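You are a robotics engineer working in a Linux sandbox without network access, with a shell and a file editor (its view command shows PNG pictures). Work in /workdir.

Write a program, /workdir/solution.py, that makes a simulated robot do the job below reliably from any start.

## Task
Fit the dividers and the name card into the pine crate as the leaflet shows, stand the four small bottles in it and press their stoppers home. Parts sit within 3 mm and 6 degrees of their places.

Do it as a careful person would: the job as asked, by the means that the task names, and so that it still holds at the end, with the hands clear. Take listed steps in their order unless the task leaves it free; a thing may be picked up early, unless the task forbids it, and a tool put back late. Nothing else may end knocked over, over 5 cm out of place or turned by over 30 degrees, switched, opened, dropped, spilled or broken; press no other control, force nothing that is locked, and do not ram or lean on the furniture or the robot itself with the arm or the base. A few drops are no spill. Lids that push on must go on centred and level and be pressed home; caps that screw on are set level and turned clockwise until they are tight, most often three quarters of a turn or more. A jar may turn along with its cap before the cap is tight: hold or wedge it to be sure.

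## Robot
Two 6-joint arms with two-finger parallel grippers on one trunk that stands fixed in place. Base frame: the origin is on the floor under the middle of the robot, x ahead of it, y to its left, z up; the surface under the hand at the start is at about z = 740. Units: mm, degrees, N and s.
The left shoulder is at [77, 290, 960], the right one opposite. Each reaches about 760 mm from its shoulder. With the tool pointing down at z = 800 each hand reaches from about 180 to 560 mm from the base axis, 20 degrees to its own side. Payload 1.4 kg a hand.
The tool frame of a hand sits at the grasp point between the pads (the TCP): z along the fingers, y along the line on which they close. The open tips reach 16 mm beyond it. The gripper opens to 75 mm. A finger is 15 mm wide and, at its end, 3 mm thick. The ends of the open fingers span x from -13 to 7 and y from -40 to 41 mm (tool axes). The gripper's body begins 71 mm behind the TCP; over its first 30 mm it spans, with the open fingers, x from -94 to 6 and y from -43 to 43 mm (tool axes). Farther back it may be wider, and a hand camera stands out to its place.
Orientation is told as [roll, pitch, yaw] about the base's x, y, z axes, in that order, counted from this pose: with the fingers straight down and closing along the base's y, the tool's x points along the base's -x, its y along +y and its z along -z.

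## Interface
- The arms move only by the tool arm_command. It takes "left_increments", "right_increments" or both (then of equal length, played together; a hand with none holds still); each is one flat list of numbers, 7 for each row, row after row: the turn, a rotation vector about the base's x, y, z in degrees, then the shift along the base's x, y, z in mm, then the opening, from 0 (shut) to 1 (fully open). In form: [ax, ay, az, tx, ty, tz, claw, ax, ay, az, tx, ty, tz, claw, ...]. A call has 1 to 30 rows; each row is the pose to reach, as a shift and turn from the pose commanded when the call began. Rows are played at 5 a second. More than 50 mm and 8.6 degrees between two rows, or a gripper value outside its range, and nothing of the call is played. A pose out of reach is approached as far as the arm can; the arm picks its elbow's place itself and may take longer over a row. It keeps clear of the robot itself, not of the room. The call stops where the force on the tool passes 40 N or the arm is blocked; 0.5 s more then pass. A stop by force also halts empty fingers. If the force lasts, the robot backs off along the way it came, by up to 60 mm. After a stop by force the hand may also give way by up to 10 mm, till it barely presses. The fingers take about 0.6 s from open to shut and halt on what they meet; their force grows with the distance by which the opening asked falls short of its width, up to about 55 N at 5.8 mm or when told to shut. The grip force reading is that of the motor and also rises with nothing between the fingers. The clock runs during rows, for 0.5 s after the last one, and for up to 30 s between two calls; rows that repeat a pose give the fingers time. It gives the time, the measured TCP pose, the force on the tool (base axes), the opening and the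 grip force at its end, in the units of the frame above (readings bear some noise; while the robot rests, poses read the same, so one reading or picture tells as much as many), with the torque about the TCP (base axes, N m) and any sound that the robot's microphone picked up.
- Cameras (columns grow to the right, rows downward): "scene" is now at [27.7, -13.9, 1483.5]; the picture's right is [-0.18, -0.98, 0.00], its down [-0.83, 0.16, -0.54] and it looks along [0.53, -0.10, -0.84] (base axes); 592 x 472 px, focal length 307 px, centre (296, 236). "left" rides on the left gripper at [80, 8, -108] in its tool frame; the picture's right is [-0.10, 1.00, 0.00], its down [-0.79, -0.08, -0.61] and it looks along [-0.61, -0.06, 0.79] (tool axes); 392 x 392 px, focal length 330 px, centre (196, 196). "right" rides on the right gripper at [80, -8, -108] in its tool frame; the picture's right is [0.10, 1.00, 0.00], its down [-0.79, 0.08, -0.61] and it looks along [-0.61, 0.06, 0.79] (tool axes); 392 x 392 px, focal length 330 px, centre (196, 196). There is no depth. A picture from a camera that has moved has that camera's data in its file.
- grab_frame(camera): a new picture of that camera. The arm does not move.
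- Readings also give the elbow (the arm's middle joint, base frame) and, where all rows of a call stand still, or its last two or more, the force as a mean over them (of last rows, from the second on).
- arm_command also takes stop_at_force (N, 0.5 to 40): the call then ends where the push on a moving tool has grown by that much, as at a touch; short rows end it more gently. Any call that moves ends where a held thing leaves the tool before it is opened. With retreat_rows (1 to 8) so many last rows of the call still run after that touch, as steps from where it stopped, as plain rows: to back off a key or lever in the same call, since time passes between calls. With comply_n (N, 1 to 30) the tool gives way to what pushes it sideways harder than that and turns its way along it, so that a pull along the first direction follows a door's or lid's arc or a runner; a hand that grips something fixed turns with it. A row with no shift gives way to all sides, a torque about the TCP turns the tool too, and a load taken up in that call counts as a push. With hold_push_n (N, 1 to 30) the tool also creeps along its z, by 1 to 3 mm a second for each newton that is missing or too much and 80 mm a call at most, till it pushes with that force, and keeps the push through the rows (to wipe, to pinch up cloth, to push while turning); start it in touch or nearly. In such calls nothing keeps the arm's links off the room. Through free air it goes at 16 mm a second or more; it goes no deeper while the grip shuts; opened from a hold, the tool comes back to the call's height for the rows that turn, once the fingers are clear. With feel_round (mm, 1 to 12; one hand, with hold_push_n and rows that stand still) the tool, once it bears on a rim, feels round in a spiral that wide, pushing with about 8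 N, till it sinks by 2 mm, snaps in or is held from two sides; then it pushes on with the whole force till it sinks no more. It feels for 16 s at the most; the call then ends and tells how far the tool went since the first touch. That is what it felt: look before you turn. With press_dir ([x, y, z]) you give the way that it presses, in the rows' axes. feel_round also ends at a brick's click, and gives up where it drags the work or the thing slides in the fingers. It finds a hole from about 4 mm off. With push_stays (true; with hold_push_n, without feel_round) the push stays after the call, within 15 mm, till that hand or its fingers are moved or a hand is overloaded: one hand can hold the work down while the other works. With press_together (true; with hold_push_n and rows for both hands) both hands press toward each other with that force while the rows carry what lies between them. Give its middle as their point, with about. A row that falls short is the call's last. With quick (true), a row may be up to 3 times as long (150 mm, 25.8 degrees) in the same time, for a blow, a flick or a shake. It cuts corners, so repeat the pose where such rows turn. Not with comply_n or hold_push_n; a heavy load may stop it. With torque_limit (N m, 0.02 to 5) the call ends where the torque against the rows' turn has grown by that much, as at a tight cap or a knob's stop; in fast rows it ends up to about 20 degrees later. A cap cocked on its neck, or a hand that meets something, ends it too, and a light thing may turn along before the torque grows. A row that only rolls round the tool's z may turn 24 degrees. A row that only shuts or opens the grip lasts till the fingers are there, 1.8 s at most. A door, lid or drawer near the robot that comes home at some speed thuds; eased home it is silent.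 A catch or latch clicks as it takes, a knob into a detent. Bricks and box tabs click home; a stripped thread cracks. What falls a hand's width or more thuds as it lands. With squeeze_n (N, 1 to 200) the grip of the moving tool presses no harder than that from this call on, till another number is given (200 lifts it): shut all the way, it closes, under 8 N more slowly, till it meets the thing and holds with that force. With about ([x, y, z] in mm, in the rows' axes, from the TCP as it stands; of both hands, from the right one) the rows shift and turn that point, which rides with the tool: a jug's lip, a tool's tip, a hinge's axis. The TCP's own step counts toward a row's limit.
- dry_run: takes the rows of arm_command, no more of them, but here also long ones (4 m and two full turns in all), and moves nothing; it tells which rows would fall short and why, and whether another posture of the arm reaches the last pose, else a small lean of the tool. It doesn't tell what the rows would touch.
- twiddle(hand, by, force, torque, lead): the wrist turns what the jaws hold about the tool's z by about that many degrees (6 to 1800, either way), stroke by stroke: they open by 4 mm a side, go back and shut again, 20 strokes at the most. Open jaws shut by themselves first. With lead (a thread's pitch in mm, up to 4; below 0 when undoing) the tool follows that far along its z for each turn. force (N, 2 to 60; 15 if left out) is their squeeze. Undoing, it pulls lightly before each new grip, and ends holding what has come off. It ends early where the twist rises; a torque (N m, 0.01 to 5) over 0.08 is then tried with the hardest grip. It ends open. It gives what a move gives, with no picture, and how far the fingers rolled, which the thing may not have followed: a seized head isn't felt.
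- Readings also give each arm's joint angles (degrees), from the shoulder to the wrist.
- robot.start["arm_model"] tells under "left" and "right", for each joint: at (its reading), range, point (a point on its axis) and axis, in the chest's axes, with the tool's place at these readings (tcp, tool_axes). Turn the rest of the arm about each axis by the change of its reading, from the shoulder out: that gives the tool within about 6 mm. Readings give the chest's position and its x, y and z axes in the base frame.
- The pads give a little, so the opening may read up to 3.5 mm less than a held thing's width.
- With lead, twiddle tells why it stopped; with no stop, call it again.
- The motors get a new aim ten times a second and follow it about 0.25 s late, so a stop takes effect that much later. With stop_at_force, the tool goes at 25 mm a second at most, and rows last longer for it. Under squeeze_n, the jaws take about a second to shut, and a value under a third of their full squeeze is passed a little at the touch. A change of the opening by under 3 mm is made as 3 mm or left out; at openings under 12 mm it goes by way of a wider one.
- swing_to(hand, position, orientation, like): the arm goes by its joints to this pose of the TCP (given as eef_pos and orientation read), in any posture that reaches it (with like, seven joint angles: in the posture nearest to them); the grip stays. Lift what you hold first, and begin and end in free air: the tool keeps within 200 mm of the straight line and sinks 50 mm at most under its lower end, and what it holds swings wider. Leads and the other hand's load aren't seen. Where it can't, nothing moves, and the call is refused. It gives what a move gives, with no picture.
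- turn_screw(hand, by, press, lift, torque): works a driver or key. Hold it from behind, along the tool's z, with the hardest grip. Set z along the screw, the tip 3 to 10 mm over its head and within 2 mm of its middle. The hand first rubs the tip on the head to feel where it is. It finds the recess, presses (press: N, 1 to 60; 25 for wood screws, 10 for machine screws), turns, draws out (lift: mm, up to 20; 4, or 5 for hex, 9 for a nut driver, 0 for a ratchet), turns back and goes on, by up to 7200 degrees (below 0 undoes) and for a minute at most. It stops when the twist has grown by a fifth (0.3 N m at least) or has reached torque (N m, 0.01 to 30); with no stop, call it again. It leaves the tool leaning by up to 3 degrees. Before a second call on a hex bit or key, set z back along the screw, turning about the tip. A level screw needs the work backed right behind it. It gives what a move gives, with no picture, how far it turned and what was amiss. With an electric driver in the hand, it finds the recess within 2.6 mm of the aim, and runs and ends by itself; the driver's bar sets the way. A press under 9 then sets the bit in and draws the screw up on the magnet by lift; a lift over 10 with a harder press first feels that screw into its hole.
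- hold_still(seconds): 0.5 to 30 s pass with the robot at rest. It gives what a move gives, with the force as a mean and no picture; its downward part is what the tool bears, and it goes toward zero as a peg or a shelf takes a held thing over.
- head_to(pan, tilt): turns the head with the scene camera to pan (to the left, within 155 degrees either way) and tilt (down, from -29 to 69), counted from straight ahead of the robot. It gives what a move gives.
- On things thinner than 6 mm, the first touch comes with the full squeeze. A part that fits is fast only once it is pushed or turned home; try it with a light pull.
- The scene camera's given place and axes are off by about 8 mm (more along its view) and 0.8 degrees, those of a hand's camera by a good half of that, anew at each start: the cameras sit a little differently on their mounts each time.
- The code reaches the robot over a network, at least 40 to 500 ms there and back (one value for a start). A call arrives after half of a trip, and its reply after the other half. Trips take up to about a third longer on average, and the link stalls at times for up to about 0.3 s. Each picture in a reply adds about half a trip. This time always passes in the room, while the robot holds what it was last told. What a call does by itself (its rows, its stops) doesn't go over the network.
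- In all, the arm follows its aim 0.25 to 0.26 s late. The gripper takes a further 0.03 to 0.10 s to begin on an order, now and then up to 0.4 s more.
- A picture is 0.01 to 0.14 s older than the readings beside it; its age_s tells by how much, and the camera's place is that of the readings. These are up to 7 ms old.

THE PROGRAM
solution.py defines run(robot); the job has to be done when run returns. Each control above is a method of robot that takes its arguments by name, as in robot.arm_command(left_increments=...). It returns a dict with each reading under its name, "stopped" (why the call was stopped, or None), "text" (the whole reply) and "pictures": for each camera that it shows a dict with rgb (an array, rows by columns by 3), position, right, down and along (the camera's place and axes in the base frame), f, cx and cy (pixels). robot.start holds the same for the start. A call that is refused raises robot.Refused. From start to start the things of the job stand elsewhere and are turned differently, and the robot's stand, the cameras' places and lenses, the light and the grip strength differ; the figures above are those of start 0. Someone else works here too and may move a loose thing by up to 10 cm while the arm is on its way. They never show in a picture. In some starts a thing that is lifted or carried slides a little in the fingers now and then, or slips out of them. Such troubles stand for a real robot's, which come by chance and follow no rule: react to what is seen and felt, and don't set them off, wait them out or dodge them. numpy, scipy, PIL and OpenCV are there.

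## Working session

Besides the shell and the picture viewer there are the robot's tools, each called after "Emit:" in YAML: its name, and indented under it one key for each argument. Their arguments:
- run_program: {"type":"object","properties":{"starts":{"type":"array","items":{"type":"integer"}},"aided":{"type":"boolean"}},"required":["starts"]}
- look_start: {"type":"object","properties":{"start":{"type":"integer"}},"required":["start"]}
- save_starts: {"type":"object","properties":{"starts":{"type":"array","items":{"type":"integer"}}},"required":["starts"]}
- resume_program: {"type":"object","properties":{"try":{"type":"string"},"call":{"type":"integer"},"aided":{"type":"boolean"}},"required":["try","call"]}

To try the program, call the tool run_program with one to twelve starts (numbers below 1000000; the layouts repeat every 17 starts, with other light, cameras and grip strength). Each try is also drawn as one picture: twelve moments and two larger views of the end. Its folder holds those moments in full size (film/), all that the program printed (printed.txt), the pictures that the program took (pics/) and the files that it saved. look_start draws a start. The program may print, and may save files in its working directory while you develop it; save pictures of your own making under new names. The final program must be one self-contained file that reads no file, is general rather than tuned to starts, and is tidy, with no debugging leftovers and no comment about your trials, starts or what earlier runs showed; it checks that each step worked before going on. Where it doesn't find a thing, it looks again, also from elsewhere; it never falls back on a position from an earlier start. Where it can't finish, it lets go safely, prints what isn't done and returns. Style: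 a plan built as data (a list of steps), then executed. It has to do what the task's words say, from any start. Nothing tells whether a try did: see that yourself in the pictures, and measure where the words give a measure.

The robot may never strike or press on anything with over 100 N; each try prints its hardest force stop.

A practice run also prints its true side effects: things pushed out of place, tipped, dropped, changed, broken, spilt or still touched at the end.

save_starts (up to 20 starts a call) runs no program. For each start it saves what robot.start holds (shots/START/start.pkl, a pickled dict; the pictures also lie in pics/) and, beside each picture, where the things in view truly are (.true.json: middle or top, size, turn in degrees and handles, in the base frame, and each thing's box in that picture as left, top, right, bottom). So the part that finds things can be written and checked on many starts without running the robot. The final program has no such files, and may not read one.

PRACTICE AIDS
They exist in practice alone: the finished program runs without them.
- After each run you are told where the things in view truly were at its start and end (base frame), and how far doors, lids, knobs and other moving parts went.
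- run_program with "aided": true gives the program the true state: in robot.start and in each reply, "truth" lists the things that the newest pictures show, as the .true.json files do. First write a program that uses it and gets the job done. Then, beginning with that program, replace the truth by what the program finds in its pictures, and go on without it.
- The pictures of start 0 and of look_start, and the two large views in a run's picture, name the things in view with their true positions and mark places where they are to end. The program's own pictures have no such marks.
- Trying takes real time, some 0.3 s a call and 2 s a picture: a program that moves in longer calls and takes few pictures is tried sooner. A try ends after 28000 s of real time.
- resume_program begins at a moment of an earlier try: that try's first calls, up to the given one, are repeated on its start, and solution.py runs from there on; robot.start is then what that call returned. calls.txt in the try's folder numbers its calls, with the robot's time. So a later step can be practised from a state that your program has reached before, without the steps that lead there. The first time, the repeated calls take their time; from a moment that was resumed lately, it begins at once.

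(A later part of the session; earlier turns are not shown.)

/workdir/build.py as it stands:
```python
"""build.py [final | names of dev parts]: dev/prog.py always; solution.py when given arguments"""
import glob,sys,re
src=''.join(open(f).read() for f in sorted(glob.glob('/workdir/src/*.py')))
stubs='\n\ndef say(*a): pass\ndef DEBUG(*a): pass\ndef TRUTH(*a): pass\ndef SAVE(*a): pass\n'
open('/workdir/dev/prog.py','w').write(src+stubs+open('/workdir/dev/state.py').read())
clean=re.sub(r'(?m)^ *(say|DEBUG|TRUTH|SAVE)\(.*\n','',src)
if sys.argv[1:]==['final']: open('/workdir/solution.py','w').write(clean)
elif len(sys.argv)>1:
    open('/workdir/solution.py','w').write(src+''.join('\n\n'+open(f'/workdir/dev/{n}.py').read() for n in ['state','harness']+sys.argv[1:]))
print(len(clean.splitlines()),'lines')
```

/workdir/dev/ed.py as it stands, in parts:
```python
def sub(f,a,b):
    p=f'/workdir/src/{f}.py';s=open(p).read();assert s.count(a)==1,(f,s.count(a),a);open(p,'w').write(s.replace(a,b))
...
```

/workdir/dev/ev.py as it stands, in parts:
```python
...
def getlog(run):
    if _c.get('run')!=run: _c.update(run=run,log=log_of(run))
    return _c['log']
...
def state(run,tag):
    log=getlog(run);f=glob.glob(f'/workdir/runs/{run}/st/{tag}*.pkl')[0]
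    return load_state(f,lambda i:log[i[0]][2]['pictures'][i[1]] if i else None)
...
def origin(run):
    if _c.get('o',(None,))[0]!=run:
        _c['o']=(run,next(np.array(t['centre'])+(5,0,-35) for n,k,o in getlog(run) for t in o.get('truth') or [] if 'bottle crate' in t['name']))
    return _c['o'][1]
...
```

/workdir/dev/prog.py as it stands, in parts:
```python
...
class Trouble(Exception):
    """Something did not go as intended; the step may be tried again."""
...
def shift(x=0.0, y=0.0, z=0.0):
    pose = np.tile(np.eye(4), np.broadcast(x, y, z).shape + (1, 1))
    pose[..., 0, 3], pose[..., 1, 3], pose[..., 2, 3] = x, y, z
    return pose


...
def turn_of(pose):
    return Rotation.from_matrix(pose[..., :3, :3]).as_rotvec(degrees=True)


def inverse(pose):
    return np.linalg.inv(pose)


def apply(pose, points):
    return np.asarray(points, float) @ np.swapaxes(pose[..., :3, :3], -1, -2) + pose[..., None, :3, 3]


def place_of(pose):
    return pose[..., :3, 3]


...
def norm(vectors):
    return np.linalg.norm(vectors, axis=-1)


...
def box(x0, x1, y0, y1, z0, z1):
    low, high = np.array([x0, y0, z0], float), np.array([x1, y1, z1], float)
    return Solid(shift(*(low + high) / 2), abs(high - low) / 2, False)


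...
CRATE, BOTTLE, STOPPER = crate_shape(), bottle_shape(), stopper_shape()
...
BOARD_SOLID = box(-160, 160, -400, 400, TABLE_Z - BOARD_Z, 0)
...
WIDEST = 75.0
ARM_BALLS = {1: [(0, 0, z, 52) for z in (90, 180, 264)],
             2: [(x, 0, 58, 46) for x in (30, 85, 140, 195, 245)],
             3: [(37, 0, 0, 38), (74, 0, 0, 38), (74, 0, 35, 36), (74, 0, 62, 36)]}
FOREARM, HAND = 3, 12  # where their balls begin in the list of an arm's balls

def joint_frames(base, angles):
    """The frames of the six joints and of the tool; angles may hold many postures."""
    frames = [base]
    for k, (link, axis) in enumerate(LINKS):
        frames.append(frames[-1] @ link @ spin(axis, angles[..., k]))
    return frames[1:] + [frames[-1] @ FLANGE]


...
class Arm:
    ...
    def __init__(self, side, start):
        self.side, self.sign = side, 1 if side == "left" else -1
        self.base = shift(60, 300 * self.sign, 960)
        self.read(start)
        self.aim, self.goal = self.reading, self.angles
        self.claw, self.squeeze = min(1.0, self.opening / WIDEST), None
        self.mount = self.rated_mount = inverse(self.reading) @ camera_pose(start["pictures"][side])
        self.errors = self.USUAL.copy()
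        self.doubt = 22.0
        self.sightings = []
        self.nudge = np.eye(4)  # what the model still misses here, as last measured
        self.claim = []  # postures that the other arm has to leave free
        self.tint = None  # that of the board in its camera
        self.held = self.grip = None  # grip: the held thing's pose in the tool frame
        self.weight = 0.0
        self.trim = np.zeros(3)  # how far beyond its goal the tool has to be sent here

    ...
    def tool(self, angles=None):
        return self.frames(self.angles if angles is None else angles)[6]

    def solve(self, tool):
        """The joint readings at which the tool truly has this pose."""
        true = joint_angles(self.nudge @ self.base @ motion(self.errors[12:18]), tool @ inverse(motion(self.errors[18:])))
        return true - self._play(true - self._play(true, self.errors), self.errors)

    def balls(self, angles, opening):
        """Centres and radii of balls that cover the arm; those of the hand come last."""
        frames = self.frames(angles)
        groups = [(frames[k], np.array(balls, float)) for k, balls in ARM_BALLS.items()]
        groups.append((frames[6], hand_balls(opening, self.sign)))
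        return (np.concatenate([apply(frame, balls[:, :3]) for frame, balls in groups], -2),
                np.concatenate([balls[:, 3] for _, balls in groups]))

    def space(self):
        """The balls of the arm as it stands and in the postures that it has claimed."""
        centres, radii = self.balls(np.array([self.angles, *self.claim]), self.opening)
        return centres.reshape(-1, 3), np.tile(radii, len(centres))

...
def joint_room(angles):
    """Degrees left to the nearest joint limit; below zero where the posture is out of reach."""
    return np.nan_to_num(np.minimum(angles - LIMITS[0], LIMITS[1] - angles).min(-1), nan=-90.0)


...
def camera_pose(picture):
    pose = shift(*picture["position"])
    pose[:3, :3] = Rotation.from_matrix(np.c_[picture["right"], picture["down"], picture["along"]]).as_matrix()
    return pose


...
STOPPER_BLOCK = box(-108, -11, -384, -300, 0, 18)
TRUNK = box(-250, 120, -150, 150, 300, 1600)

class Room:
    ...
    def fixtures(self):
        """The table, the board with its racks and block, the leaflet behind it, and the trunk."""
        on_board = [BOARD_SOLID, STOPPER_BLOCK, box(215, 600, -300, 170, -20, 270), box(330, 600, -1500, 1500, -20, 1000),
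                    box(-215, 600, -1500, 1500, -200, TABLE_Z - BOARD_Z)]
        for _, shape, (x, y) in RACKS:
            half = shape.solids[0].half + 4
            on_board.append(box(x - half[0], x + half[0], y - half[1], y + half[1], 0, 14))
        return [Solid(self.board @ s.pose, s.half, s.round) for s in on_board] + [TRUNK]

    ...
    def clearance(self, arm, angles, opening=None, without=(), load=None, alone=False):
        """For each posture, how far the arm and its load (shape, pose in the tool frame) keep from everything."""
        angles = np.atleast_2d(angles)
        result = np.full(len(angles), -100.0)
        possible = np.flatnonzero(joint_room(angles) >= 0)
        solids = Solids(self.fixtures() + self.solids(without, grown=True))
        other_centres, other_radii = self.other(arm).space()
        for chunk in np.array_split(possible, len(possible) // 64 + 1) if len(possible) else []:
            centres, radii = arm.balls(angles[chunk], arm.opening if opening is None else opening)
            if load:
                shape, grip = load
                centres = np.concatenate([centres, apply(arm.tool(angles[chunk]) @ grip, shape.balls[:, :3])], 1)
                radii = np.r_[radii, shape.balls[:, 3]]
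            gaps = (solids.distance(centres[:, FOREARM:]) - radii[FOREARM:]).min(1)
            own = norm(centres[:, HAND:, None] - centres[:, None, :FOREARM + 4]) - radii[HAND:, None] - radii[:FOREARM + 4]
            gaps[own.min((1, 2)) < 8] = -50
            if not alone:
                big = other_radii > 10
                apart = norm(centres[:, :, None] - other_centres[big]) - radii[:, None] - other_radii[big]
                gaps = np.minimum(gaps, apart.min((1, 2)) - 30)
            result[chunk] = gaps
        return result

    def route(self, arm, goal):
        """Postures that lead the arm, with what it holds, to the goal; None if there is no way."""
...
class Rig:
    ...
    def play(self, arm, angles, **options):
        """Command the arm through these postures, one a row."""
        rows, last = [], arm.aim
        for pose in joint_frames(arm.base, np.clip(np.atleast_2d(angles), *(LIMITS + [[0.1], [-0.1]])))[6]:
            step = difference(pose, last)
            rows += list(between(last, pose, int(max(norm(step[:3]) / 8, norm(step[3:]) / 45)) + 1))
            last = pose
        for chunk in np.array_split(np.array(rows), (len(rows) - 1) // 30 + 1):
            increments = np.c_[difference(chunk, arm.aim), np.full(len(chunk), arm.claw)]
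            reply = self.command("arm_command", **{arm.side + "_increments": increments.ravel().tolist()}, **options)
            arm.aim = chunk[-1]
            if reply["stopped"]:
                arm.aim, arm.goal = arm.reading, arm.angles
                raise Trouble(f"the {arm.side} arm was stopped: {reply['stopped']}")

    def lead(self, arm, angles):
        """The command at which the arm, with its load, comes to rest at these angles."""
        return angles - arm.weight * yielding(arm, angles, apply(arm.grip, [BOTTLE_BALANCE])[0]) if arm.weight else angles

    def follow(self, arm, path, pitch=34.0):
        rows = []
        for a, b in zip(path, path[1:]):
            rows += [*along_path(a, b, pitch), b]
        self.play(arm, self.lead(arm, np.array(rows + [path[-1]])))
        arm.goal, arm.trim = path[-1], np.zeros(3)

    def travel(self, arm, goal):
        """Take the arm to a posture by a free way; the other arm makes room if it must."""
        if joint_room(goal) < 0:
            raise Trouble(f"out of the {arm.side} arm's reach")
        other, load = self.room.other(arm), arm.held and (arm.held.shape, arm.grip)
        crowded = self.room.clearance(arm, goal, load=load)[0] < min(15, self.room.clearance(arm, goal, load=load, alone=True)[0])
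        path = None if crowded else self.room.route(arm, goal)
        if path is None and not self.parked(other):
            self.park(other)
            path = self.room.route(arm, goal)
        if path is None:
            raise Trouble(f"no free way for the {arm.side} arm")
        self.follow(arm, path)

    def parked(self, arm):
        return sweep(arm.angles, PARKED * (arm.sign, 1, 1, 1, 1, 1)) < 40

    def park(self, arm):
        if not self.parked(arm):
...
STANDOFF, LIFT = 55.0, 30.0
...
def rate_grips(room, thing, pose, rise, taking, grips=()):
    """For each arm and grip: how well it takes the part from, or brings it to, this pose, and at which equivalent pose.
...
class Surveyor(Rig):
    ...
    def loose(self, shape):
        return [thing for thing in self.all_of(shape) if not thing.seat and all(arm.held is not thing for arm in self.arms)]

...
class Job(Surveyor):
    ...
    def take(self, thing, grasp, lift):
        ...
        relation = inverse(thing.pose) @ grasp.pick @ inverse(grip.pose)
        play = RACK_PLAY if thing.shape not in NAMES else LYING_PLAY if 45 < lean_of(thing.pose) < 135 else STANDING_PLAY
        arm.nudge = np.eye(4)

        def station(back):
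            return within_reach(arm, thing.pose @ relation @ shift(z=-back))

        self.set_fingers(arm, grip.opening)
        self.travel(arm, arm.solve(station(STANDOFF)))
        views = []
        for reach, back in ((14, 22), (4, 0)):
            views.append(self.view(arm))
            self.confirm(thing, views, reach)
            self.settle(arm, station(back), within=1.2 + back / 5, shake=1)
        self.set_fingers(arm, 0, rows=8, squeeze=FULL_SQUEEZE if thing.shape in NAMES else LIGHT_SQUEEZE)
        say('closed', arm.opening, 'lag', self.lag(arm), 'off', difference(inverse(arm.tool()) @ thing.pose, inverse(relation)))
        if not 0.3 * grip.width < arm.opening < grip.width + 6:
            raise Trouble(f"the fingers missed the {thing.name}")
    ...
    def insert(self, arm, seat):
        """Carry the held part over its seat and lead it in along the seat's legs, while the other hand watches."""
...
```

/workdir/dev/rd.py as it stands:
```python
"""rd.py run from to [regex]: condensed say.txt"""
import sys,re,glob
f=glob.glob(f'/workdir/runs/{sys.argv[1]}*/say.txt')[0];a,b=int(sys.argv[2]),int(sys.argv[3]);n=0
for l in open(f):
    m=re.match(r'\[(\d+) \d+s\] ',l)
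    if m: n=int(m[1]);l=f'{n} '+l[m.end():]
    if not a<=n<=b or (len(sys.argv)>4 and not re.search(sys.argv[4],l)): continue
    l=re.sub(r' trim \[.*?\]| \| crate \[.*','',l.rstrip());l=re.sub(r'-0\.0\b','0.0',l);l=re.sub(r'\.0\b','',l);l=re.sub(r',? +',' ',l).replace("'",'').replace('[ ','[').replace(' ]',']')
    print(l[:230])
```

```bash
cd /workdir; cat src/i_job.py | tail -n +261; cat src/j_plan.py
```

```text
        thing = self.occupant(seat)
        source = rate_grips(self.room, thing, thing.pose, LIFT, True)
        grasp = best_grasp(self.room, thing, source, source, True)
        if not np.isfinite(grasp.score):
            raise Trouble(f"the {seat.name} is out of reach")
        say('adjust', self.offset(seat), grasp.arm.side, 'tilt', round(lean_of(grasp.grip.pose @ spin('x', 180))))
        arm = grasp.arm
        self.take(thing, grasp, 8)
        tool = shift(*correction[:2]) @ thing.grasp.pick @ inverse(arm.grip)
        self.settle(arm, shift(z=5) @ tool, place_of(arm.grip), within=0.7)
        say('hover', self.lag(arm, place_of(arm.grip)), 'trim', arm.trim)
        self.land(arm, seat, lambda: shift(z=-1) @ tool @ arm.grip)
        self.release(arm)
        return arm

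    def watch(self, arm, seat, pose, eyes):
        """Bring a hand's camera to where it sees the seat and the part at this pose."""
        host = self.host(seat)
        marks = [(0, 0, 191), (0, 0, 170), (0, 0, 140), (0, 0, 110)] * 2 if seat.shape is STOPPER else RIM_POINTS
        points = np.r_[landmarks(seat.shape, pose), apply(host.pose, marks)]
        distances = {BOTTLE: (270, 380), STOPPER: (210, 320)}.get(seat.shape, (220, 330))
        self.look_at(arm, points, distances, [host, self.occupant(seat)], eyes, 25 if seat.shape is STOPPER else 38)

    def look(self, seat):
        """Pictures of a seat from both hands, and for a bottle from the head too."""
        return [self.view(arm) for arm in self.arms] + ([self.overview()] if seat.shape is BOTTLE else [])

    def measure(self, arm, seat, steady):
        """Measure the held part against its seat."""
        subjects = {arm.held: GRIP_PLAY, **({self.host(seat): HOST_PLAY} if seat.shape is STOPPER else {})}
        views = self.look(seat)
        if not self.gauge(views, subjects, 5 if steady else 9, steady=steady):
            self.find_in_hand(arm, next(view for view in views if view.arm is not arm))
            if not self.gauge(views, subjects, 9):
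                raise Trouble(f"the {arm.held.name} could not be made out")
        TRUTH(self, arm.held)

    def find_in_hand(self, arm, view):
        """Look from the side for a part that has swung or slid far in the fingers."""
        tool, screens, tried = arm.tool(), self.room.solids() + self.room.fixtures(), []
        for swing, across, along in itertools.product(range(-30, 31, 15), (0, -9, 9), (0, 9, 18)):
            grip = spin("y", swing) @ shift(across, 0, along) @ arm.grip
            term = Term(view, arm.held.shape, lambda x: (view.pose, tool @ motion(x) @ grip), screens)
            result = fit([term], (1, 6, 1, 6, 2, 6), 8)
            tried.append((result.count[0] * (result.support[0] > 0.6), motion(result.x) @ grip))
        count, grip = max(tried, key=lambda entry: entry[0])
        say('find in hand', count, difference(grip, arm.grip))
        if count > 30:
            arm.grip = grip

    def aim(self, arm, seat, goal):
        """Bring the held part to its goal in free air, correcting by the cameras."""
        pivot, corners = place_of(arm.grip), corners_of(seat.shape)
        for _ in range(4):
            self.settle(arm, goal() @ inverse(arm.grip), pivot)
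            self.measure(arm, seat, steady=True)
            off = apply(inverse(goal()) @ arm.tool() @ arm.grip, corners) - corners
            say('aim', off.round(1).tolist(), 'lag', self.lag(arm, pivot), 'trim', arm.trim)
            if norm(off[:, :2]).max() < 1.0:
                return

    def pass_edge(self, arm, seat, goal):
        """Lower the held part past an edge. Where it catches, it is raised and tried a little to the side."""
        pivot, raised = place_of(arm.grip), []
        for sideways in FEELING:
            tool = goal() @ shift(*sideways) @ inverse(arm.grip)
            self.glide(arm, [*(step @ tool for step in raised), tool], pitch=2.5, shake=1, calm=0.7, pivot=pivot)
            say('pass', 'lag', self.lag(arm, pivot), sideways)
            if self.lag(arm, pivot)[2] < 4.3:
                return
            raised = [shift(z=self.lag(arm, pivot)[2] + 4)]
        raise Trouble(f"the {seat.name} caught on an edge")

    def land(self, arm, seat, goal):
        """Lower the held part until it rests."""
        self.glide(arm, [goal() @ inverse(arm.grip)], pitch=2.5, shake=1, calm=0.7, pivot=place_of(arm.grip))
        say('land', 'lag', self.lag(arm, place_of(arm.grip)))

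    def release(self, arm):
        """Let the ground take the weight, open the fingers and back off."""
        thing = arm.held
        if arm.weight:
            arm.weight, arm.trim = 0.0, np.zeros(3)
            self.glide(arm, [arm.tool(arm.goal)], calm=0.5, pivot=place_of(arm.grip))
        say('release', 'lag', self.lag(arm, place_of(arm.grip)))
        thing.pose, thing.doubt, arm.held = arm.tool() @ arm.grip, 1 if thing.seat else 4, None
        if thing.shape is BOTTLE and thing.seat:
            thing.pose = shift(*place_of(thing.pose)[:2], BOARD_Z + FLOOR_Z)
        elif thing.shape in NAMES and not thing.seat:
            thing.pose = at_rest(self.room, thing.shape, thing.pose)
        arm.goal, arm.trim = arm.angles, np.zeros(3)
        self.play(arm, [arm.goal] * 2)
        self.set_fingers(arm, thing.grasp.grip.opening)
        self.glide(arm, [within_reach(arm, arm.tool(arm.goal) @ shift(z=-STANDOFF))], pitch=7, shake=1)

    def inspect(self, seat, movers):
        """Measure how the part sits, after these hands have gone to new viewpoints. Results that agree are averaged."""
        thing = self.occupant(seat)
        subjects = {thing: SEATED_PLAY, self.host(seat): HOST_PLAY} if seat.shape is STOPPER else {thing: SEATED_PLAY}
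        subjects.update({bottle: FLOOR_PLAY for bottle in self.all_of(BOTTLE) if bottle.seat and seat.shape is BOTTLE})
        earlier = {part: part.pose for part in subjects if not part.doubt}
        for mover in movers:
            self.watch(mover, seat, thing.pose, [place_of(arm.tool() @ arm.mount) for arm in self.arms])
        if self.gauge(self.look(seat), subjects, 7):
            thing.doubt = 0
        for part, pose in earlier.items():
            if norm(place_of(part.pose) - place_of(pose)) < 2:
                part.pose = between(pose, part.pose, 2)[0]
        TRUTH(self, *subjects)

    def review(self, seat):
        """Measure the bottles once more, now that their stoppers have been pressed."""
        self.inspect(seat, self.arms)
        self.unchanged = True

    def press(self, seat):
        """Push a stopper down with the shut finger tips until it snaps home."""
        thing = self.occupant(seat)
        arm, tool = thing.grasp.arm, thing.grasp.place @ inverse(thing.grasp.grip.pose)
        if norm(place_of(arm.tool()) - thing.middle) > STANDOFF + 45:
            self.travel(arm, arm.solve(tool @ shift(z=-STANDOFF)))
            self.gauge([self.view(arm)], {thing: STANDING_PLAY}, 8, by_crate=False)
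        tip = (5 if tool[2, 0] < 0 else -5, 0, 16)
        tool = shift(*(apply(thing.pose, [(0, 0, STOPPER_HEIGHT)]) - apply(tool, [tip]))[0]) @ tool
        self.set_fingers(arm, 0)
        self.glide(arm, [shift(z=10) @ tool, shift(z=4) @ tool], shake=1, calm=1, pivot=tip)
        self.glide(arm, [shift(z=-1) @ tool], pitch=2, shake=1)
        self.heard, force, give = "", 0.0, yielding(arm, arm.goal, tip)
        for limit in PRESSING:
            self.play(arm, arm.goal + np.outer([*np.linspace(force, limit, 6), limit], give))
            say('press', limit, 'lag', self.lag(arm, tip), repr(self.heard))
            force, thing.snapped = limit, "snap" in self.heard
            if thing.snapped:
                break
        self.play(arm, arm.goal + np.outer([*np.linspace(force, 0, 6), 0], give))
        self.back_off(arm)

    def back_off(self, arm):
        """Take the hand away from what is under it: upward, or else backward."""
        tool = arm.tool(arm.goal)
        for way in (UP, unit(UP - tool[:3, 2]), -tool[:3, 2]):
            if joint_room(arm.solve(shift(*45 * way) @ tool)) > 0:
                return self.glide(arm, [shift(*45 * way) @ tool], pitch=6)

    def lower(self, arm):
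        """Let the held part down until it meets something, and let go of it."""
        pivot = place_of(arm.grip)
        while self.lag(arm, pivot)[2] < 3:
            step = max(3, -self.lag(arm, pivot)[2])
            self.glide(arm, [shift(z=-step) @ arm.tool(arm.goal)], pitch=3, shake=1, calm=0.7, pivot=pivot)
            say('down', 'lag', self.lag(arm, pivot))
        self.release(arm)

    def set_down(self, arm, pose):
        """Put the held part down at this pose."""
        arm.nudge, arm.held.seat = np.eye(4), None
        self.travel(arm, arm.solve(shift(z=LIFT) @ pose @ inverse(arm.grip)))
        self.check_grip(arm)
        self.settle(arm, shift(z=6) @ pose @ inverse(arm.grip), place_of(arm.grip), within=2.5, shake=1)
        self.lower(arm)

    def put_away(self, arm):
        """Set the held part down where it came from, or at a free spot."""
        thing, row = arm.held, self.arms.index(arm)
        rests = [thing.origin] * (thing.shape in NAMES) + [shift(*spot) for spot in free_spots(self.room, thing, 8)]
        scores, poses = max((rate_grips(self.room, thing, rest, LIFT, False, [thing.grasp.grip]) for rest in rests),
                            key=lambda rated: rated[0][row, 0])
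        if not np.isfinite(scores[row, 0]):
            raise Trouble(f"no place to put the {thing.name} down")
        self.set_down(arm, poses[row, 0])

    def recover(self):
        """Put down what is held, bring the hands into the clear, and look at the table anew. A plate stays in the hand."""
        for arm in self.arms:
            thing, arm.claim = arm.held, []
            if thing and emptied(arm):
                thing.pose = thing.grasp.place if thing.seat else arm.tool() @ arm.grip
                arm.held, arm.weight = None, 0.0
                if not thing.seat:
                    self.forget(thing)
            if arm.held and thing.seat:
                self.lower(arm)
            elif arm.held and thing.shape in NAMES:
                self.put_away(arm)
            elif not arm.held and self.crate and self.room.clearance(arm, arm.angles, alone=True)[0] < 20:
                if not arm.claw:
                    self.set_fingers(arm, min(WIDEST, arm.opening + 20))
                self.back_off(arm)
        self.clear()
        if self.crate:
            self.survey(self.overview(), BOTTLE, STOPPER)
            for bottle, seat in itertools.product(self.loose(BOTTLE), BOTTLE_SEATS):
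                if not self.occupant(seat) and lean_of(bottle.pose) < 15 and norm((bottle.middle - place_of(self.place(seat)))[:2]) < 15:
                    bottle.seat, bottle.pose = seat.name, self.place(seat)

    def let_go(self):
        """Empty the hands: at a free spot, or else right where they are."""
        for arm in self.arms:
            if arm.held:
                with contextlib.suppress(Trouble):
                    self.put_away(arm)
            if arm.held:
                self.lower(arm)

    def clear(self):
        for arm in self.arms:
            if not arm.held:
                self.park(arm)


# ------------------------------------------------------------------------------ the plan

Step = namedtuple("Step", "title action check seats tries", defaults=((), 8))
CELLS = [("back left", (1, 1)), ("back right", (1, -1)), ("front left", (-1, 1)), ("front right", (-1, -1))]
DEPTH = RIM_Z - FLOOR_Z


def way_down(*edges, rest=-1.0):
    """Legs that lead straight down past edges at these heights."""
    return [Leg(Job.aim, (0, 0, edges[0] + 5)), *[Leg(Job.pass_edge, (0, 0, edge - 8)) for edge in edges], Leg(Job.land, (0, 0, rest))]


def way_into_cell(outward):
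    """A bottle keeps off the divider until it is past its top, and then off the crate's wall."""
    wide, narrow = 2.0 * outward, -0.5 * outward
    return [Leg(Job.aim, (wide, 0, DIVIDER_HEIGHT + 5)), Leg(Job.pass_edge, (wide, 0, DIVIDER_HEIGHT - 7)),
            Leg(Job.pass_edge, (narrow, 0, DEPTH + 4)), Leg(Job.pass_edge, (narrow, 0, DEPTH - 9)),
            Leg(Job.aim, (0, 0, 6)), Leg(Job.land, (0, 0, -1))]


PLATE_SEATS = [Seat("long divider", LONG_DIVIDER, shift(z=FLOOR_Z), way_down(DEPTH)),
               Seat("short divider", SHORT_DIVIDER, shift(z=FLOOR_Z) @ spin("z", 90), way_down(DIVIDER_HEIGHT, DEPTH, DIVIDER_HEIGHT / 2)),
               Seat("name card", CARD, shift(POCKET_X, 0, POCKET_FLOOR_Z), way_down(POCKET_TOP_Z - POCKET_FLOOR_Z))]
BOTTLE_SEATS = [Seat(f"{name} bottle", BOTTLE, shift(*np.multiply(signs, CELL), FLOOR_Z), way_into_cell(signs[0])) for name, signs in CELLS]
STOPPER_SEATS = [Seat(f"stopper of the {bottle.name}", STOPPER, bottle.pose @ shift(z=BOTTLE_HEIGHT - CORK_LENGTH), way_down(CORK_LENGTH, rest=4))
                 for bottle in BOTTLE_SEATS]


def plan():
    """The job, in the order of the leaflet."""
    steps = [Step("map the table and calibrate the hands", Job.start, Job.calibrated)]
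    steps += [Step(f"fit the {seat.name}", Job.fit_part, Job.fitted, (seat,)) for seat in PLATE_SEATS]
    steps += [Step("have all stoppers within reach", Job.free_stoppers, Job.stoppers_at_hand, tries=3)]
    steps += [Step(f"stand the {seat.name} in the crate", Job.fit_part, Job.fitted, (seat,)) for seat in BOTTLE_SEATS]
    for seat in STOPPER_SEATS:
        steps += [Step(f"put in the {seat.name}", Job.fit_part, Job.fitted, (seat,)),
                  Step(f"press home the {seat.name}", Job.press, Job.pressed, (seat,), 4)]
    return steps + [Step("look over the bottles", Job.review, Job.reviewed, (BOTTLE_SEATS[-1],), 3),
                    Step("clear the hands", Job.clear, Job.cleared)]


def execute(job, steps):
    """Work on the first step whose check fails. One that has used up its tries ends the job, unless its part is in."""
    tries, troubled = Counter(), False

    def passed(step):
        return step.check(job, *step.seats) or (tries[step.title] >= step.tries and job.calibrated() and all(map(job.occupant, step.seats)))

    while True:
        step = next(itertools.filterfalse(passed, steps), None)
        if step is None or tries[step.title] >= step.tries:
            return
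        SAVE("step", job)
        say("=====", step.title)
        tries[step.title] += 1
        try:
            if troubled:
                job.recover()
            troubled = False
            step.action(job, *step.seats)
        except Trouble as trouble:
            print(f"Trouble in '{step.title}': {trouble}")
            say("TROUBLE", trouble)
            troubled = True


def finish(job, steps):
    """Leave the hands empty and clear, and tell what is not done."""
    for action in (job.recover, job.let_go, job.clear):
        try:
            if not job.cleared():
                action()
        except Trouble as trouble:
            print(f"Trouble in clearing the hands: {trouble}")
    undone = [step.title for step in steps if not (job.calibrated() and step.check(job, *step.seats))]
    print("Not done: " + "; ".join(undone) if undone else "The crate is complete.")


def run(robot):
    job, steps = Job(robot), plan()
    execute(job, steps)
    finish(job, steps)
```

```bash
cd /workdir; cp -r src dev/src_012; python3 - <<'E'
import sys;sys.path.insert(0,'dev')
from ed import *
sub('c_arm','''ARM_BALLS = {1: [(0, 0, z, 52) for z in (90, 180, 264)],''','''ARM_BALLS = {1: [(0, 0, z, 52) for z in (0, 90, 180, 264)],''')
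sub('c_arm','FOREARM, HAND = 3, 12','FOREARM, HAND = 4, 13')
sub('c_arm','''        self.claw, self.squeeze = min''','''        self.astray = False  # a call was cut short, so the aim is only roughly known
        self.claw, self.squeeze = min''')
sub('e1_room','''TRUNK = box(-250, 120, -150, 150, 300, 1600)''','''TRUNK = [box(-250, 120, -150, 150, 300, 1600), box(-250, 168, -435, 435, 300, 855)]  # the head's post, the arms' platform''')
sub('e1_room','for s in on_board] + [TRUNK]','for s in on_board] + TRUNK')
sub('f_rig','''            if reply["stopped"]:
                arm.aim, arm.goal = arm.reading, arm.angles
                raise Trouble(f"the {arm.side} arm was stopped: {reply['stopped']}")
''','''            hindrance = reply["stopped"] or next((reply[key] for key in reply if "out of reach" in key), None)
            if hindrance:
                arm.aim, arm.goal, arm.astray = joint_frames(arm.base, self.lead(arm, arm.angles))[6], arm.angles, True
                raise Trouble(f"the {arm.side} arm was stopped: {hindrance}")
''')
sub('f_rig','''    def travel(self, arm, goal):
        """Take the arm to a posture by a free way; the other arm makes room if it must."""
        if joint_room(goal) < 0:
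            raise Trouble(f"out of the {arm.side} arm's reach")
        other, load = self.room.other(arm), arm.held and (arm.held.shape, arm.grip)
        crowded = self.room.clearance(arm, goal, load=load)[0] < min(15, self.room.clearance(arm, goal, load=load, alone=True)[0])
        path = None if crowded else self.room.route(arm, goal)
''','''    def travel(self, arm, goal, *onward):
        """Take the arm to a posture by a free way. The other arm makes room if it must, also for the onward postures."""
        if joint_room(goal) < 0:
            raise Trouble(f"out of the {arm.side} arm's reach")
        other, postures = self.room.other(arm), np.array([goal, *onward])
        crowded = self.room.spacing(arm, *arm.balls(postures[joint_room(postures) >= 0], arm.opening)).min() < 15
        path = None if crowded and not self.parked(other) else self.room.route(arm, goal)
''')
sub('f_rig','''            self.follow(arm, path)

    def glide(''','''            self.follow(arm, path)
        if arm.astray and not arm.held:
            self.glide(arm, [arm.tool()], calm=1)
            arm.aim, arm.goal, arm.astray = arm.reading, arm.angles, False

    def glide(''')
sub('e1_room','''        other_centres, other_radii = self.other(arm).space()
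        for chunk''','''        for chunk''')
sub('e1_room','''            if not alone:
                big = other_radii > 10
                apart = norm(centres[:, :, None] - other_centres[big]) - radii[:, None] - other_radii[big]
                gaps = np.minimum(gaps, apart.min((1, 2)) - 30)
            result[chunk] = gaps
        return result
''','''            result[chunk] = gaps if alone else np.minimum(gaps, self.spacing(arm, centres, radii))
        return result

    def spacing(self, arm, centres, radii):
        """For each set of balls, the gap to the other arm beyond what the robot itself insists on."""
        other_centres, other_radii = self.other(arm).space()
        big = other_radii > 10
        return (norm(centres[:, :, None] - other_centres[big]) - radii[:, None] - other_radii[big]).min((1, 2)) - 30
''')
sub('i_job','''        self.travel(arm, arm.solve(station(STANDOFF)))
        views = []''','''        self.travel(arm, *arm.solve(np.array([station(STANDOFF), station(0), shift(z=lift) @ station(0)])))
        views = []''')
E
cat dev/ed.py; python3 build.py; python3 dev/rd.py 012_start92 0 2000 'TROUBLE|plan stopper|survey' | tail -30 | cut -c1-200
```

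```text
def sub(f,a,b):
    p=f'/workdir/src/{f}.py';s=open(p).read();assert s.count(a)==1,(f,s.count(a),a);open(p,'w').write(s.replace(a,b))
def span(f,a,b,new):
    p=f'/workdir/src/{f}.py';s=open(p).read();assert s.count(a)==1,(f,s.count(a),a);i=s.index(a);j=s.index(b,i+1) if b else len(s);open(p,'w').write(s[:i]+new+s[j:])
2062 lines
272 survey None []
311 survey None []
435 plan stopper [349. -76. 765.] 0 left tilt 25 [-4. 0. 32.] lean 0 score 33 direct
447 survey None []
471 plan stopper [334. -131. 764.] 0 left tilt 30 [-5. 0. 32.] lean 0 score 32 direct
482 survey None []
502 plan stopper [571. -69. 763.] 0 right tilt 45 [-6. 0. 30.] lean 0 score 30 direct
505 survey right []
505 TROUBLE the stopper is not where it was seen
508 survey None []
508 survey None [(array([437. -300. 739.]) 0 1) (array([678. 77. 740.]) 0 0.7) (array([678. 171. 740.]) 0 0.68)]
508 TROUBLE found no part that could be brought there
509 survey None []
509 survey None [(array([437. -300. 739.]) 0 1) (array([678. 77. 740.]) 0 0.7) (array([675. 170. 740.]) 0 0.67) (array([260. -410. 740.]) 0 0.59)]
509 TROUBLE found no part that could be brought there
510 survey None []
510 survey None [(array([437. -300. 739.]) 0 1) (array([676. 77. 740.]) 0 0.68) (array([675. 170. 740.]) 0 0.67)]
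510 TROUBLE found no part that could be brought there
511 survey None []
511 survey None [(array([437. -300. 739.]) 0 1) (array([678. 77. 740.]) 0 0.7) (array([675. 170. 740.]) 0 0.67) (array([261. -411. 740.]) 0 0.56)]
511 TROUBLE found no part that could be brought there
512 survey None []
512 survey None [(array([437. -300. 739.]) 0 1) (array([678. 77. 740.]) 0 0.7) (array([675. 170. 740.]) 0 0.67)]
512 TROUBLE found no part that could be brought there
513 survey None []
513 survey None [(array([437. -300. 739.]) 0 1) (array([678. 77. 740.]) 0 0.7) (array([675. 170. 740.]) 0 0.67)]
513 TROUBLE found no part that could be brought there
514 survey None []
514 survey None [(array([437. -300. 739.]) 0 1) (array([678. 77. 740.]) 0 0.68) (array([675. 170. 740.]) 0 0.67)]
514 TROUBLE found no part that could be brought there
```

```bash
cd /workdir; python3 dev/rd.py 012_start94 330 2000 'TROUBLE|plan stopper|survey|look|====' | tail -62 | head -48 | cut -c1-200; cat src/e2_finding.py
```

```text
780 look right 315 1 [-71. -102. 187.]
782 survey right []
782 look left 299 1 [36. 87. 209.]
784 survey left []
784 look right 452 0.7 [-61. -83. 195.]
786 survey right []
786 look left 209 0.42 [28. 203. 353.]
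788 survey left []
788 look right 384 1 [-6. 130. 226.]
790 survey right []
790 look right 399 1 [98. 75. 199.]
792 survey right []
792 look right 397 1 [-33. 103. 209.]
794 survey right []
794 look right 397 1 [-108. -56. 218.]
796 survey right []
796 look left 262 0.79 [-43. 185. 298.]
798 survey left []
798 look right 295 1 [92. -97. 191.]
800 survey right []
800 look right 381 1 [-110. -16. 218.]
802 survey right []
802 look left 84 1 [-73. 107. 187.]
804 survey left []
804 look right 351 1 [-86. 100. 213.]
806 survey right []
806 TROUBLE found no part that could be brought there
806 ===== put in the stopper of the front right bottle
810 survey None []
810 survey None [(array([645. 17. 739.]) 0 0.68) (array([233. -455. 740.]) 0 0.64) (array([640. 111. 740.]) 0 0.61) (array([231. -241. 740.]) 0 0.55) (array([560. 113. 749.]) 0 0.55)]
811 survey None [(array([644. 18. 739.]) 0 0.67) (array([640. 111. 740.]) 0 0.63)]
811 look left 15 1 [-82. 244. 175.]
813 survey left []
813 look right 332 1 [-93. -61. 199.]
815 survey right []
815 look right 481 0.7 [-113. -43. 215.]
817 survey right [(array([481. -144. 759.]) 82 0.61)]
817 look right 400 1 [-67. 90. 213.]
819 survey right []
819 look right 390 0.43 [42. -138. 243.]
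822 survey right []
822 look right 380 1 [-123. 43. 187.]
825 survey right []
825 look right 396 1 [-93. 63. 229.]
827 survey right []
827 look right 393 1 [82. 90. 193.]
829 survey right []
829 look right 388 1 [-107. 89. 192.]


# ---------------------------------------------------------------------- finding things

Find = namedtuple("Find", "pose score")
WORK_AREA = (-215, 215, -720, 480)  # in the board's frame
# Samples of a bottle's picture: height on its axis, offset across it, and the weights of pink and of pale glass
STENCIL = np.array([(z, side * r, 1 / 24, 0) for z, r in ((94, 16), (100, 16), (106, 16), (112, 14), (118, 12), (124, 10), (130, 7), (136, 5))
                    for side in (-1, 0, 1)]
                   + [(z, side * r, -1 / 20, 0) for z, r in ((95, 30), (110, 29), (125, 27), (140, 24), (170, 5)) for side in (-1, 1)]
                   + [(z, side * 9, 0, 1 / 20) for z in (172, 178, 184, 190) for side in (-1, 1)]
                   + [(z, side * 10, 1 / 80, 0) for z in (10, 30, 50, 70) for side in (-1, 1)])
STOPPER_SKIN = np.array([(r * np.cos(a), r * np.sin(a), z) for r, z in ((4, 0), (8.9, 5), (8.9, 11), (12, 19), (14.4, 25), (10, 31), (5, 31))
                         for a in np.radians(np.arange(0, 360, 36))])


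def ramp(value, low, high):
    return np.clip((value - low) / (high - low), 0, 1)


def find_board(view):
    """The board's pose, roughly: the green rectangle on the table."""
    x, y = np.meshgrid(np.arange(100, 900, 4.0), np.arange(-800, 800, 4.0))
    pixels = view.project(np.dstack([x, y, np.full(x.shape, BOARD_Z)]))
    redness, seen = view.lookup(view.tints[..., 0], pixels), view.lookup(view.free, pixels) > 0
    green = seen & (redness < np.percentile(redness[seen], [6, 50]) @ (0.6, 0.4))
    green = cv2.morphologyEx(green.astype(np.uint8), cv2.MORPH_OPEN, np.ones((3, 3)))
    _, patch, stats, _ = cv2.connectedComponentsWithStats(green)
    green = (green > 0) & (stats[patch, 4] > 0.15 * stats[1:, 4].max(initial=0))
    if green.sum() < 4000:
        raise Trouble("the work board is not in view")
    (x, y), (width, height), angle = cv2.minAreaRect(np.c_[x[green], y[green]].astype(np.float32))
    return shift(x, y, BOARD_Z) @ spin("z", (angle + 90 * (width > height) + 90) % 180 - 90)


def anchor(view):
    """Fit the board and the crate on it to a picture from the head: the board's pose and the camera's error."""
    rough = find_board(view)

    def poses(x):
        return view.pose @ motion(x[:6]), moved(rough, [0, 0, x[6], x[7], x[8], 0])

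    terms = [Term(view, BOARD, poses, []), Term(view, CRATE, poses, [])]
    spread = np.array([0.6, 0.6, 0.6, 5, 5, 9, 2, 30, 30])
    starts = [slide(terms[1], spread, 20) + 9 * depth * np.eye(9)[5] for depth in (-1.5, 0, 1.5)]
    best = max([fit(terms, spread, 18)] + [fit(terms, spread, 7, start) for start in starts], key=lambda f: sum(f.count))
    if min(best.support) < 0.65:
        raise Trouble("the crate was not found on the board")
    return poses(best.x)[1], motion(best.x[:6])


def board_tint(views, room):
    """The tint of the board in these pictures; other colours are told from it."""
    points = apply(room.board, [(x, y, 1) for x in range(-140, 141, 20) for y in range(-280, 381, 20)])
    solids = Solids(room.solids(grown=True))
    return np.median(np.concatenate([v.lookup(v.tints, v.project(points[v.shows(points, solids)])) for v in views]), 0)


def places(room, pitch, near=None, within=0.0):
    """A grid of points on the table and the board."""
    x, y = np.meshgrid(np.arange(*WORK_AREA[:2], pitch), np.arange(*WORK_AREA[2:], pitch))
    points = apply(room.board, np.c_[x.ravel(), y.ravel(), np.zeros(x.size)])
    if near is not None:
        points = points[norm(points[:, :2] - near[:2]) < within]
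    points[:, 2] = room.ground(points)
    return points


def peaks(points, scores, apart, count):
    """Indices of the best scores, no two of them closer than apart."""
    scores, found = scores.copy(), []
    while len(found) < count and scores.max(initial=0) > 0:
        found.append(np.argmax(scores))
        scores[norm(points - points[found[-1]]) < apart] = 0
    return found


def lying(shape, heading, lean=None):
    """Pose of a bottle or stopper that lies on its side, with its middle over the origin."""
    lean = lean or (90 if shape is BOTTLE else 77)
    pose = spin("z", heading) @ spin("y", lean) @ shift(z=-(BOTTLE_HEIGHT if shape is BOTTLE else STOPPER_HEIGHT) / 2)
    return shift(z=-lowest(shape, pose)) @ pose


def lowest(shape, pose):
    """Height of the lowest point of a part that is made of cylinders."""
    return min((pose @ s.pose)[2, 3] - s.half[2] * abs(pose[2, 2]) - s.half[0] * norm(pose[2, :2]) for s in shape.solids)


STOPPER_RESTS = [np.eye(4), shift(z=STOPPER_HEIGHT) @ spin("x", 180)] + [lying(STOPPER, a) for a in range(0, 360, 30)]


def find_bottles(view, tint, room, known, near=None, within=0.0):
    """Bottles in the picture other than the known things, by the pink of their filling."""
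    tints, eye = view.tints - tint, place_of(view.pose)
    classes = np.dstack([ramp(tints @ (1, 1, 0), 0.54, 0.72), ramp(norm(tints[..., :2] - (0.18, 0.07)), 0.13, 0.06)])
    solids = [s for thing in known for s in thing.solids()]
    classes[view.cover([s for thing in known if thing.shape in (BOTTLE, CARD) for s in thing.solids(grown=2)])] = 0
    classes[view.free == 0] = 0

    def scores(poses):
        axis = poses[:, None, :3, 2]
        spine = place_of(poses)[:, None] + STENCIL[:, :1] * axis
        pixels = view.project(spine + STENCIL[:, 1:2] * unit(np.cross(axis, spine - eye)))
        return (view.lookup(classes, pixels) * STENCIL[:, 2:]).sum((1, 2)) / 1.4

    standing = shift(*places(room, 3.0, near, within).T)
    fallen = shift(*places(room, 7.0, near, within + 40).T)
    fallen = fallen[view.lookup(classes[..., 0], view.project(place_of(fallen) + 25 * UP)) > 0.1]
    groups = [standing, np.concatenate([fallen @ lying(BOTTLE, heading) for heading in range(0, 360, 10)])]
    groups = [poses[view.lookup(classes[..., 0], view.project(apply(poses, [(0, 0, 112)])[:, 0])) > 0.3] for poses in groups]
    finds = []
    while len(finds) < 4:
        tried = []
        for poses, on_side in zip(groups, (False, True)):
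            spines = apply(poses, [(0, 0, 30), (0, 0, 110)])
            free = Solids(solids).distance(spines).min(1, initial=1e3) > 18
            for k in peaks(spines.reshape(-1, 6), scores(poses) * free - 0.25, 14, 4):
                pose, result = refine(view, BOTTLE, poses[k], [0.3, 0.3, 0.3 + 6 * on_side, 6, 6, 2], 6, solids)
                score = (scores(pose[None])[0] + result.support[0]) / 2 * min(1, result.count[0] / 40)
                tried.append(Find(pose, score - (0.02 if view.arm else 0.12) * on_side))
        best = max(tried, key=lambda find: find.score, default=None)
        if best is None or best.score < 0.48:
            break
        finds.append(best)
        bottle = Thing("bottle", BOTTLE, best.pose)
        solids = solids + bottle.solids()
        classes[view.cover(bottle.solids(grown=1))] = 0
    return finds


def find_stoppers(view, tint, room, known, near=None, within=0.0):
    """Stoppers in the picture other than the known things, by the dark rims of their caps."""
    solids, eye = [s for thing in known for s in thing.solids()], place_of(view.pose)
    block = Solid(room.board @ STOPPER_BLOCK.pose, STOPPER_BLOCK.half - (8, 8, 0), False)  # its holes look like caps
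    points = places(room, 3.0, near, within) + 20 * UP
    points = points[view.lookup(view.free, view.project(points)) > 0]
    points = points[Solids(solids + [block]).distance(points - 6 * UP) > 9]
    tints = view.tints - tint
    darkest = cv2.erode(tints[..., 2], np.ones((3, 3))) if view.arm else tints[..., 2]
    grey = ramp(norm(tints[..., :2] - (0.33, 0.17)), 0.22, 0.12)
    points = points[view.lookup(cv2.dilate(grey, np.ones((25, 25))), view.project(points)) > 0.5]
    ray = unit(points - eye)
    across = unit(np.cross(ray, UP))
    spokes = sum(f(np.radians(np.arange(0, 360, 30)))[:, None] * axis[:, None]
                 for f, axis in ((np.cos, across), (np.sin, np.cross(ray, across))))
    *inner, outer = (view.project(points[:, None] + radius * spokes) for radius in (6, 9, 11.5, 14, 21))
    depth = view.lookup(darkest, outer) - np.min([view.lookup(darkest, pixels) for pixels in inner], 0)
    contrast = ramp(depth + norm(view.lookup(tints, outer)[..., :2] - (0.33, 0.17)), 0.06, 0.3)
    scores = (contrast * np.maximum(view.lookup(grey, inner[0]), view.lookup(grey, inner[2]))).mean(1)
    finds = []
    for k in peaks(points, scores - 0.45, 10, 8 if view.arm else 30):
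        tried = []
        for rest in STOPPER_RESTS[:None if view.arm else 1]:
            cap = apply(rest, [(0, 0, 25)])[0]
            pose = shift(*(points[k] + ray[k] * (cap[2] - 20) / ray[k, 2] - cap)) @ rest
            tried.append(weigh_stopper(view, tint, pose, 7, solids))
            if tried[0].score > 0.75:
                break
        pose, score = max(tried, key=lambda find: find.score)
        if not view.arm:
            middle = view.lookup(tints, view.project(apply(pose, [(0, 0, 26)])))[0]
            score = (score + scores[k]) / 2 * ramp(middle[2], 0.3, -0.2) * ramp(norm(middle[:2] - (0.33, 0.17)), 0.5, 0.15)
        finds.append(Find(pose, score))
    kept = []
    for find in sorted(finds, key=lambda find: -find.score):
        if find.score > 0.55 and Solids(solids + [block]).distance(apply(find.pose, [(0, 0, 22)])) > 10:
            kept.append(find)
            solids = solids + Thing("stopper", STOPPER, find.pose).solids()
    return kept


def weigh_stopper(view, tint, pose, reach, screens):
    """Fit a stopper near this pose. It scores by its outline, less where cap and cork have the wrong colours."""
    on_side = 45 < lean_of(pose) < 135
    pose, result = refine(view, STOPPER, pose, [0.3 + 3 * on_side] * 2 + [0.3 + 20 * on_side, 6, 6, 2.5], reach, screens)
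    points = apply(pose, STOPPER_SKIN)
    seen = view.shows(points, Solids(screens + Thing("stopper", STOPPER, pose).solids()))
    corky = ramp(view.lookup(view.tints, view.project(points))[:, 1] - tint[1], 0.06, -0.08)
    wrong = abs(corky - (STOPPER_SKIN[:, 2] < CORK_LENGTH))[seen]
    return Find(pose, result.support[0] * min(1, result.count[0] / 30) - bool(view.arm) * wrong.sum() / max(len(wrong), 1))
```

```bash
cd /workdir/dev; ls ../runs/012_start92/st | tail -22 | tr '\n' ' '; python3 - <<'E'
from ev import *
run='012_start92'
job,=state(run,'509_step')
room=job.room
print(place_of(room.board),turn_of(room.board),BOARD_SOLID.half,place_of(BOARD_SOLID.pose))
for t in room.things: print(t.name,t.seat,place_of(inverse(room.board)@t.pose),t.doubt)
th=job.loose(STOPPER)[0]
s,_=rate_grips(room,th,th.pose,LIFT,True);print(s)
log=getlog(run)
for t in log[508][2]['truth']:
    if 'stopper' in t['name'] : print(t['name'],np.array(t['centre'])-origin(run),t.get('tilt'),t.get('size'))
p=log[508][2]['pictures']['scene'];C=camera_pose(p)@job.head_error
im=cv2.resize(p['rgb'],None,fx=6,fy=6,interpolation=cv2.INTER_CUBIC)
def px(P):
    q=apply(inverse(C),P);return ((q[:,:2]/q[:,2:]*p['f']+(p['cx'],p['cy']))*6).astype(int)
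for u in px(apply(room.board,[(x,y,18) for x in (-108,-11) for y in (-384,-300)])): cv2.circle(im,tuple(u),2,(0,255,255),-1)
u=px(apply(room.board,[(-30,-200,0)]))[0]
cv2.imwrite('/workdir/v/s.png',im[u[1]-400:u[1]+250,u[0]-600:u[0]+600,::-1])
E
```

```text
482_survey.pkl 486_gauge.pkl 489_gauge.pkl 496_gauge.pkl 496_step.pkl 502_step.pkl 505_gauge.pkl 505_step.pkl 505_survey.pkl 508_step.pkl 508_survey.pkl 509_step.pkl 509_survey.pkl 510_step.pkl 510_survey.pkl 511_step.pkl 511_survey.pkl 512_step.pkl 512_survey.pkl 513_step.pkl 513_survey.pkl 514_survey.pkl [481.13  94.88 749.  ] [0.   0.   0.15] [160.  400.    4.5] [ 0.   0.  -4.5]
crate None [0. 0. 0.] 0.0
long divider long divider [ 0.47 -0.85  7.78] 0
short divider short divider [-0.61 -0.25  7.5 ] 0
name card name card [-69.69   0.09  44.09] 0
bottle front left bottle [-31.01  34.4    7.93] 0
bottle back left bottle [29.93 35.49  7.92] 0
bottle front right bottle [-28.88 -33.82   8.  ] 0
bottle back right bottle [ 29.28 -34.05   7.88] 0
stopper stopper of the back right bottle [ 30.32 -33.84 180.67] 0
stopper stopper of the back left bottle [ 30.96  36.16 181.02] 0
stopper None [ -45.24 -395.01   -9.69] 6
[[-inf -inf -inf -inf -inf -inf -inf -inf -inf -inf -inf -inf -inf -inf -inf -inf -inf -inf -inf -inf -inf -inf -inf -inf -inf -inf]
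 [-inf -inf -inf -inf -inf -inf -inf -inf -inf -inf -inf -inf -inf -inf -inf -inf -inf -inf -inf -inf -inf -inf -inf -inf -inf -inf]]
cork stopper [  28. -106.   15.] 93 [29.0, 29.0, 31.0]
cork stopper [ 30. -33. 196.] 0 [29.0, 29.0, 31.0]
cork stopper [ -49. -395.   15.] 0 [29.0, 29.0, 31.0]
cork stopper [ 31.  36. 196.] 0 [29.0, 29.0, 31.0]
```

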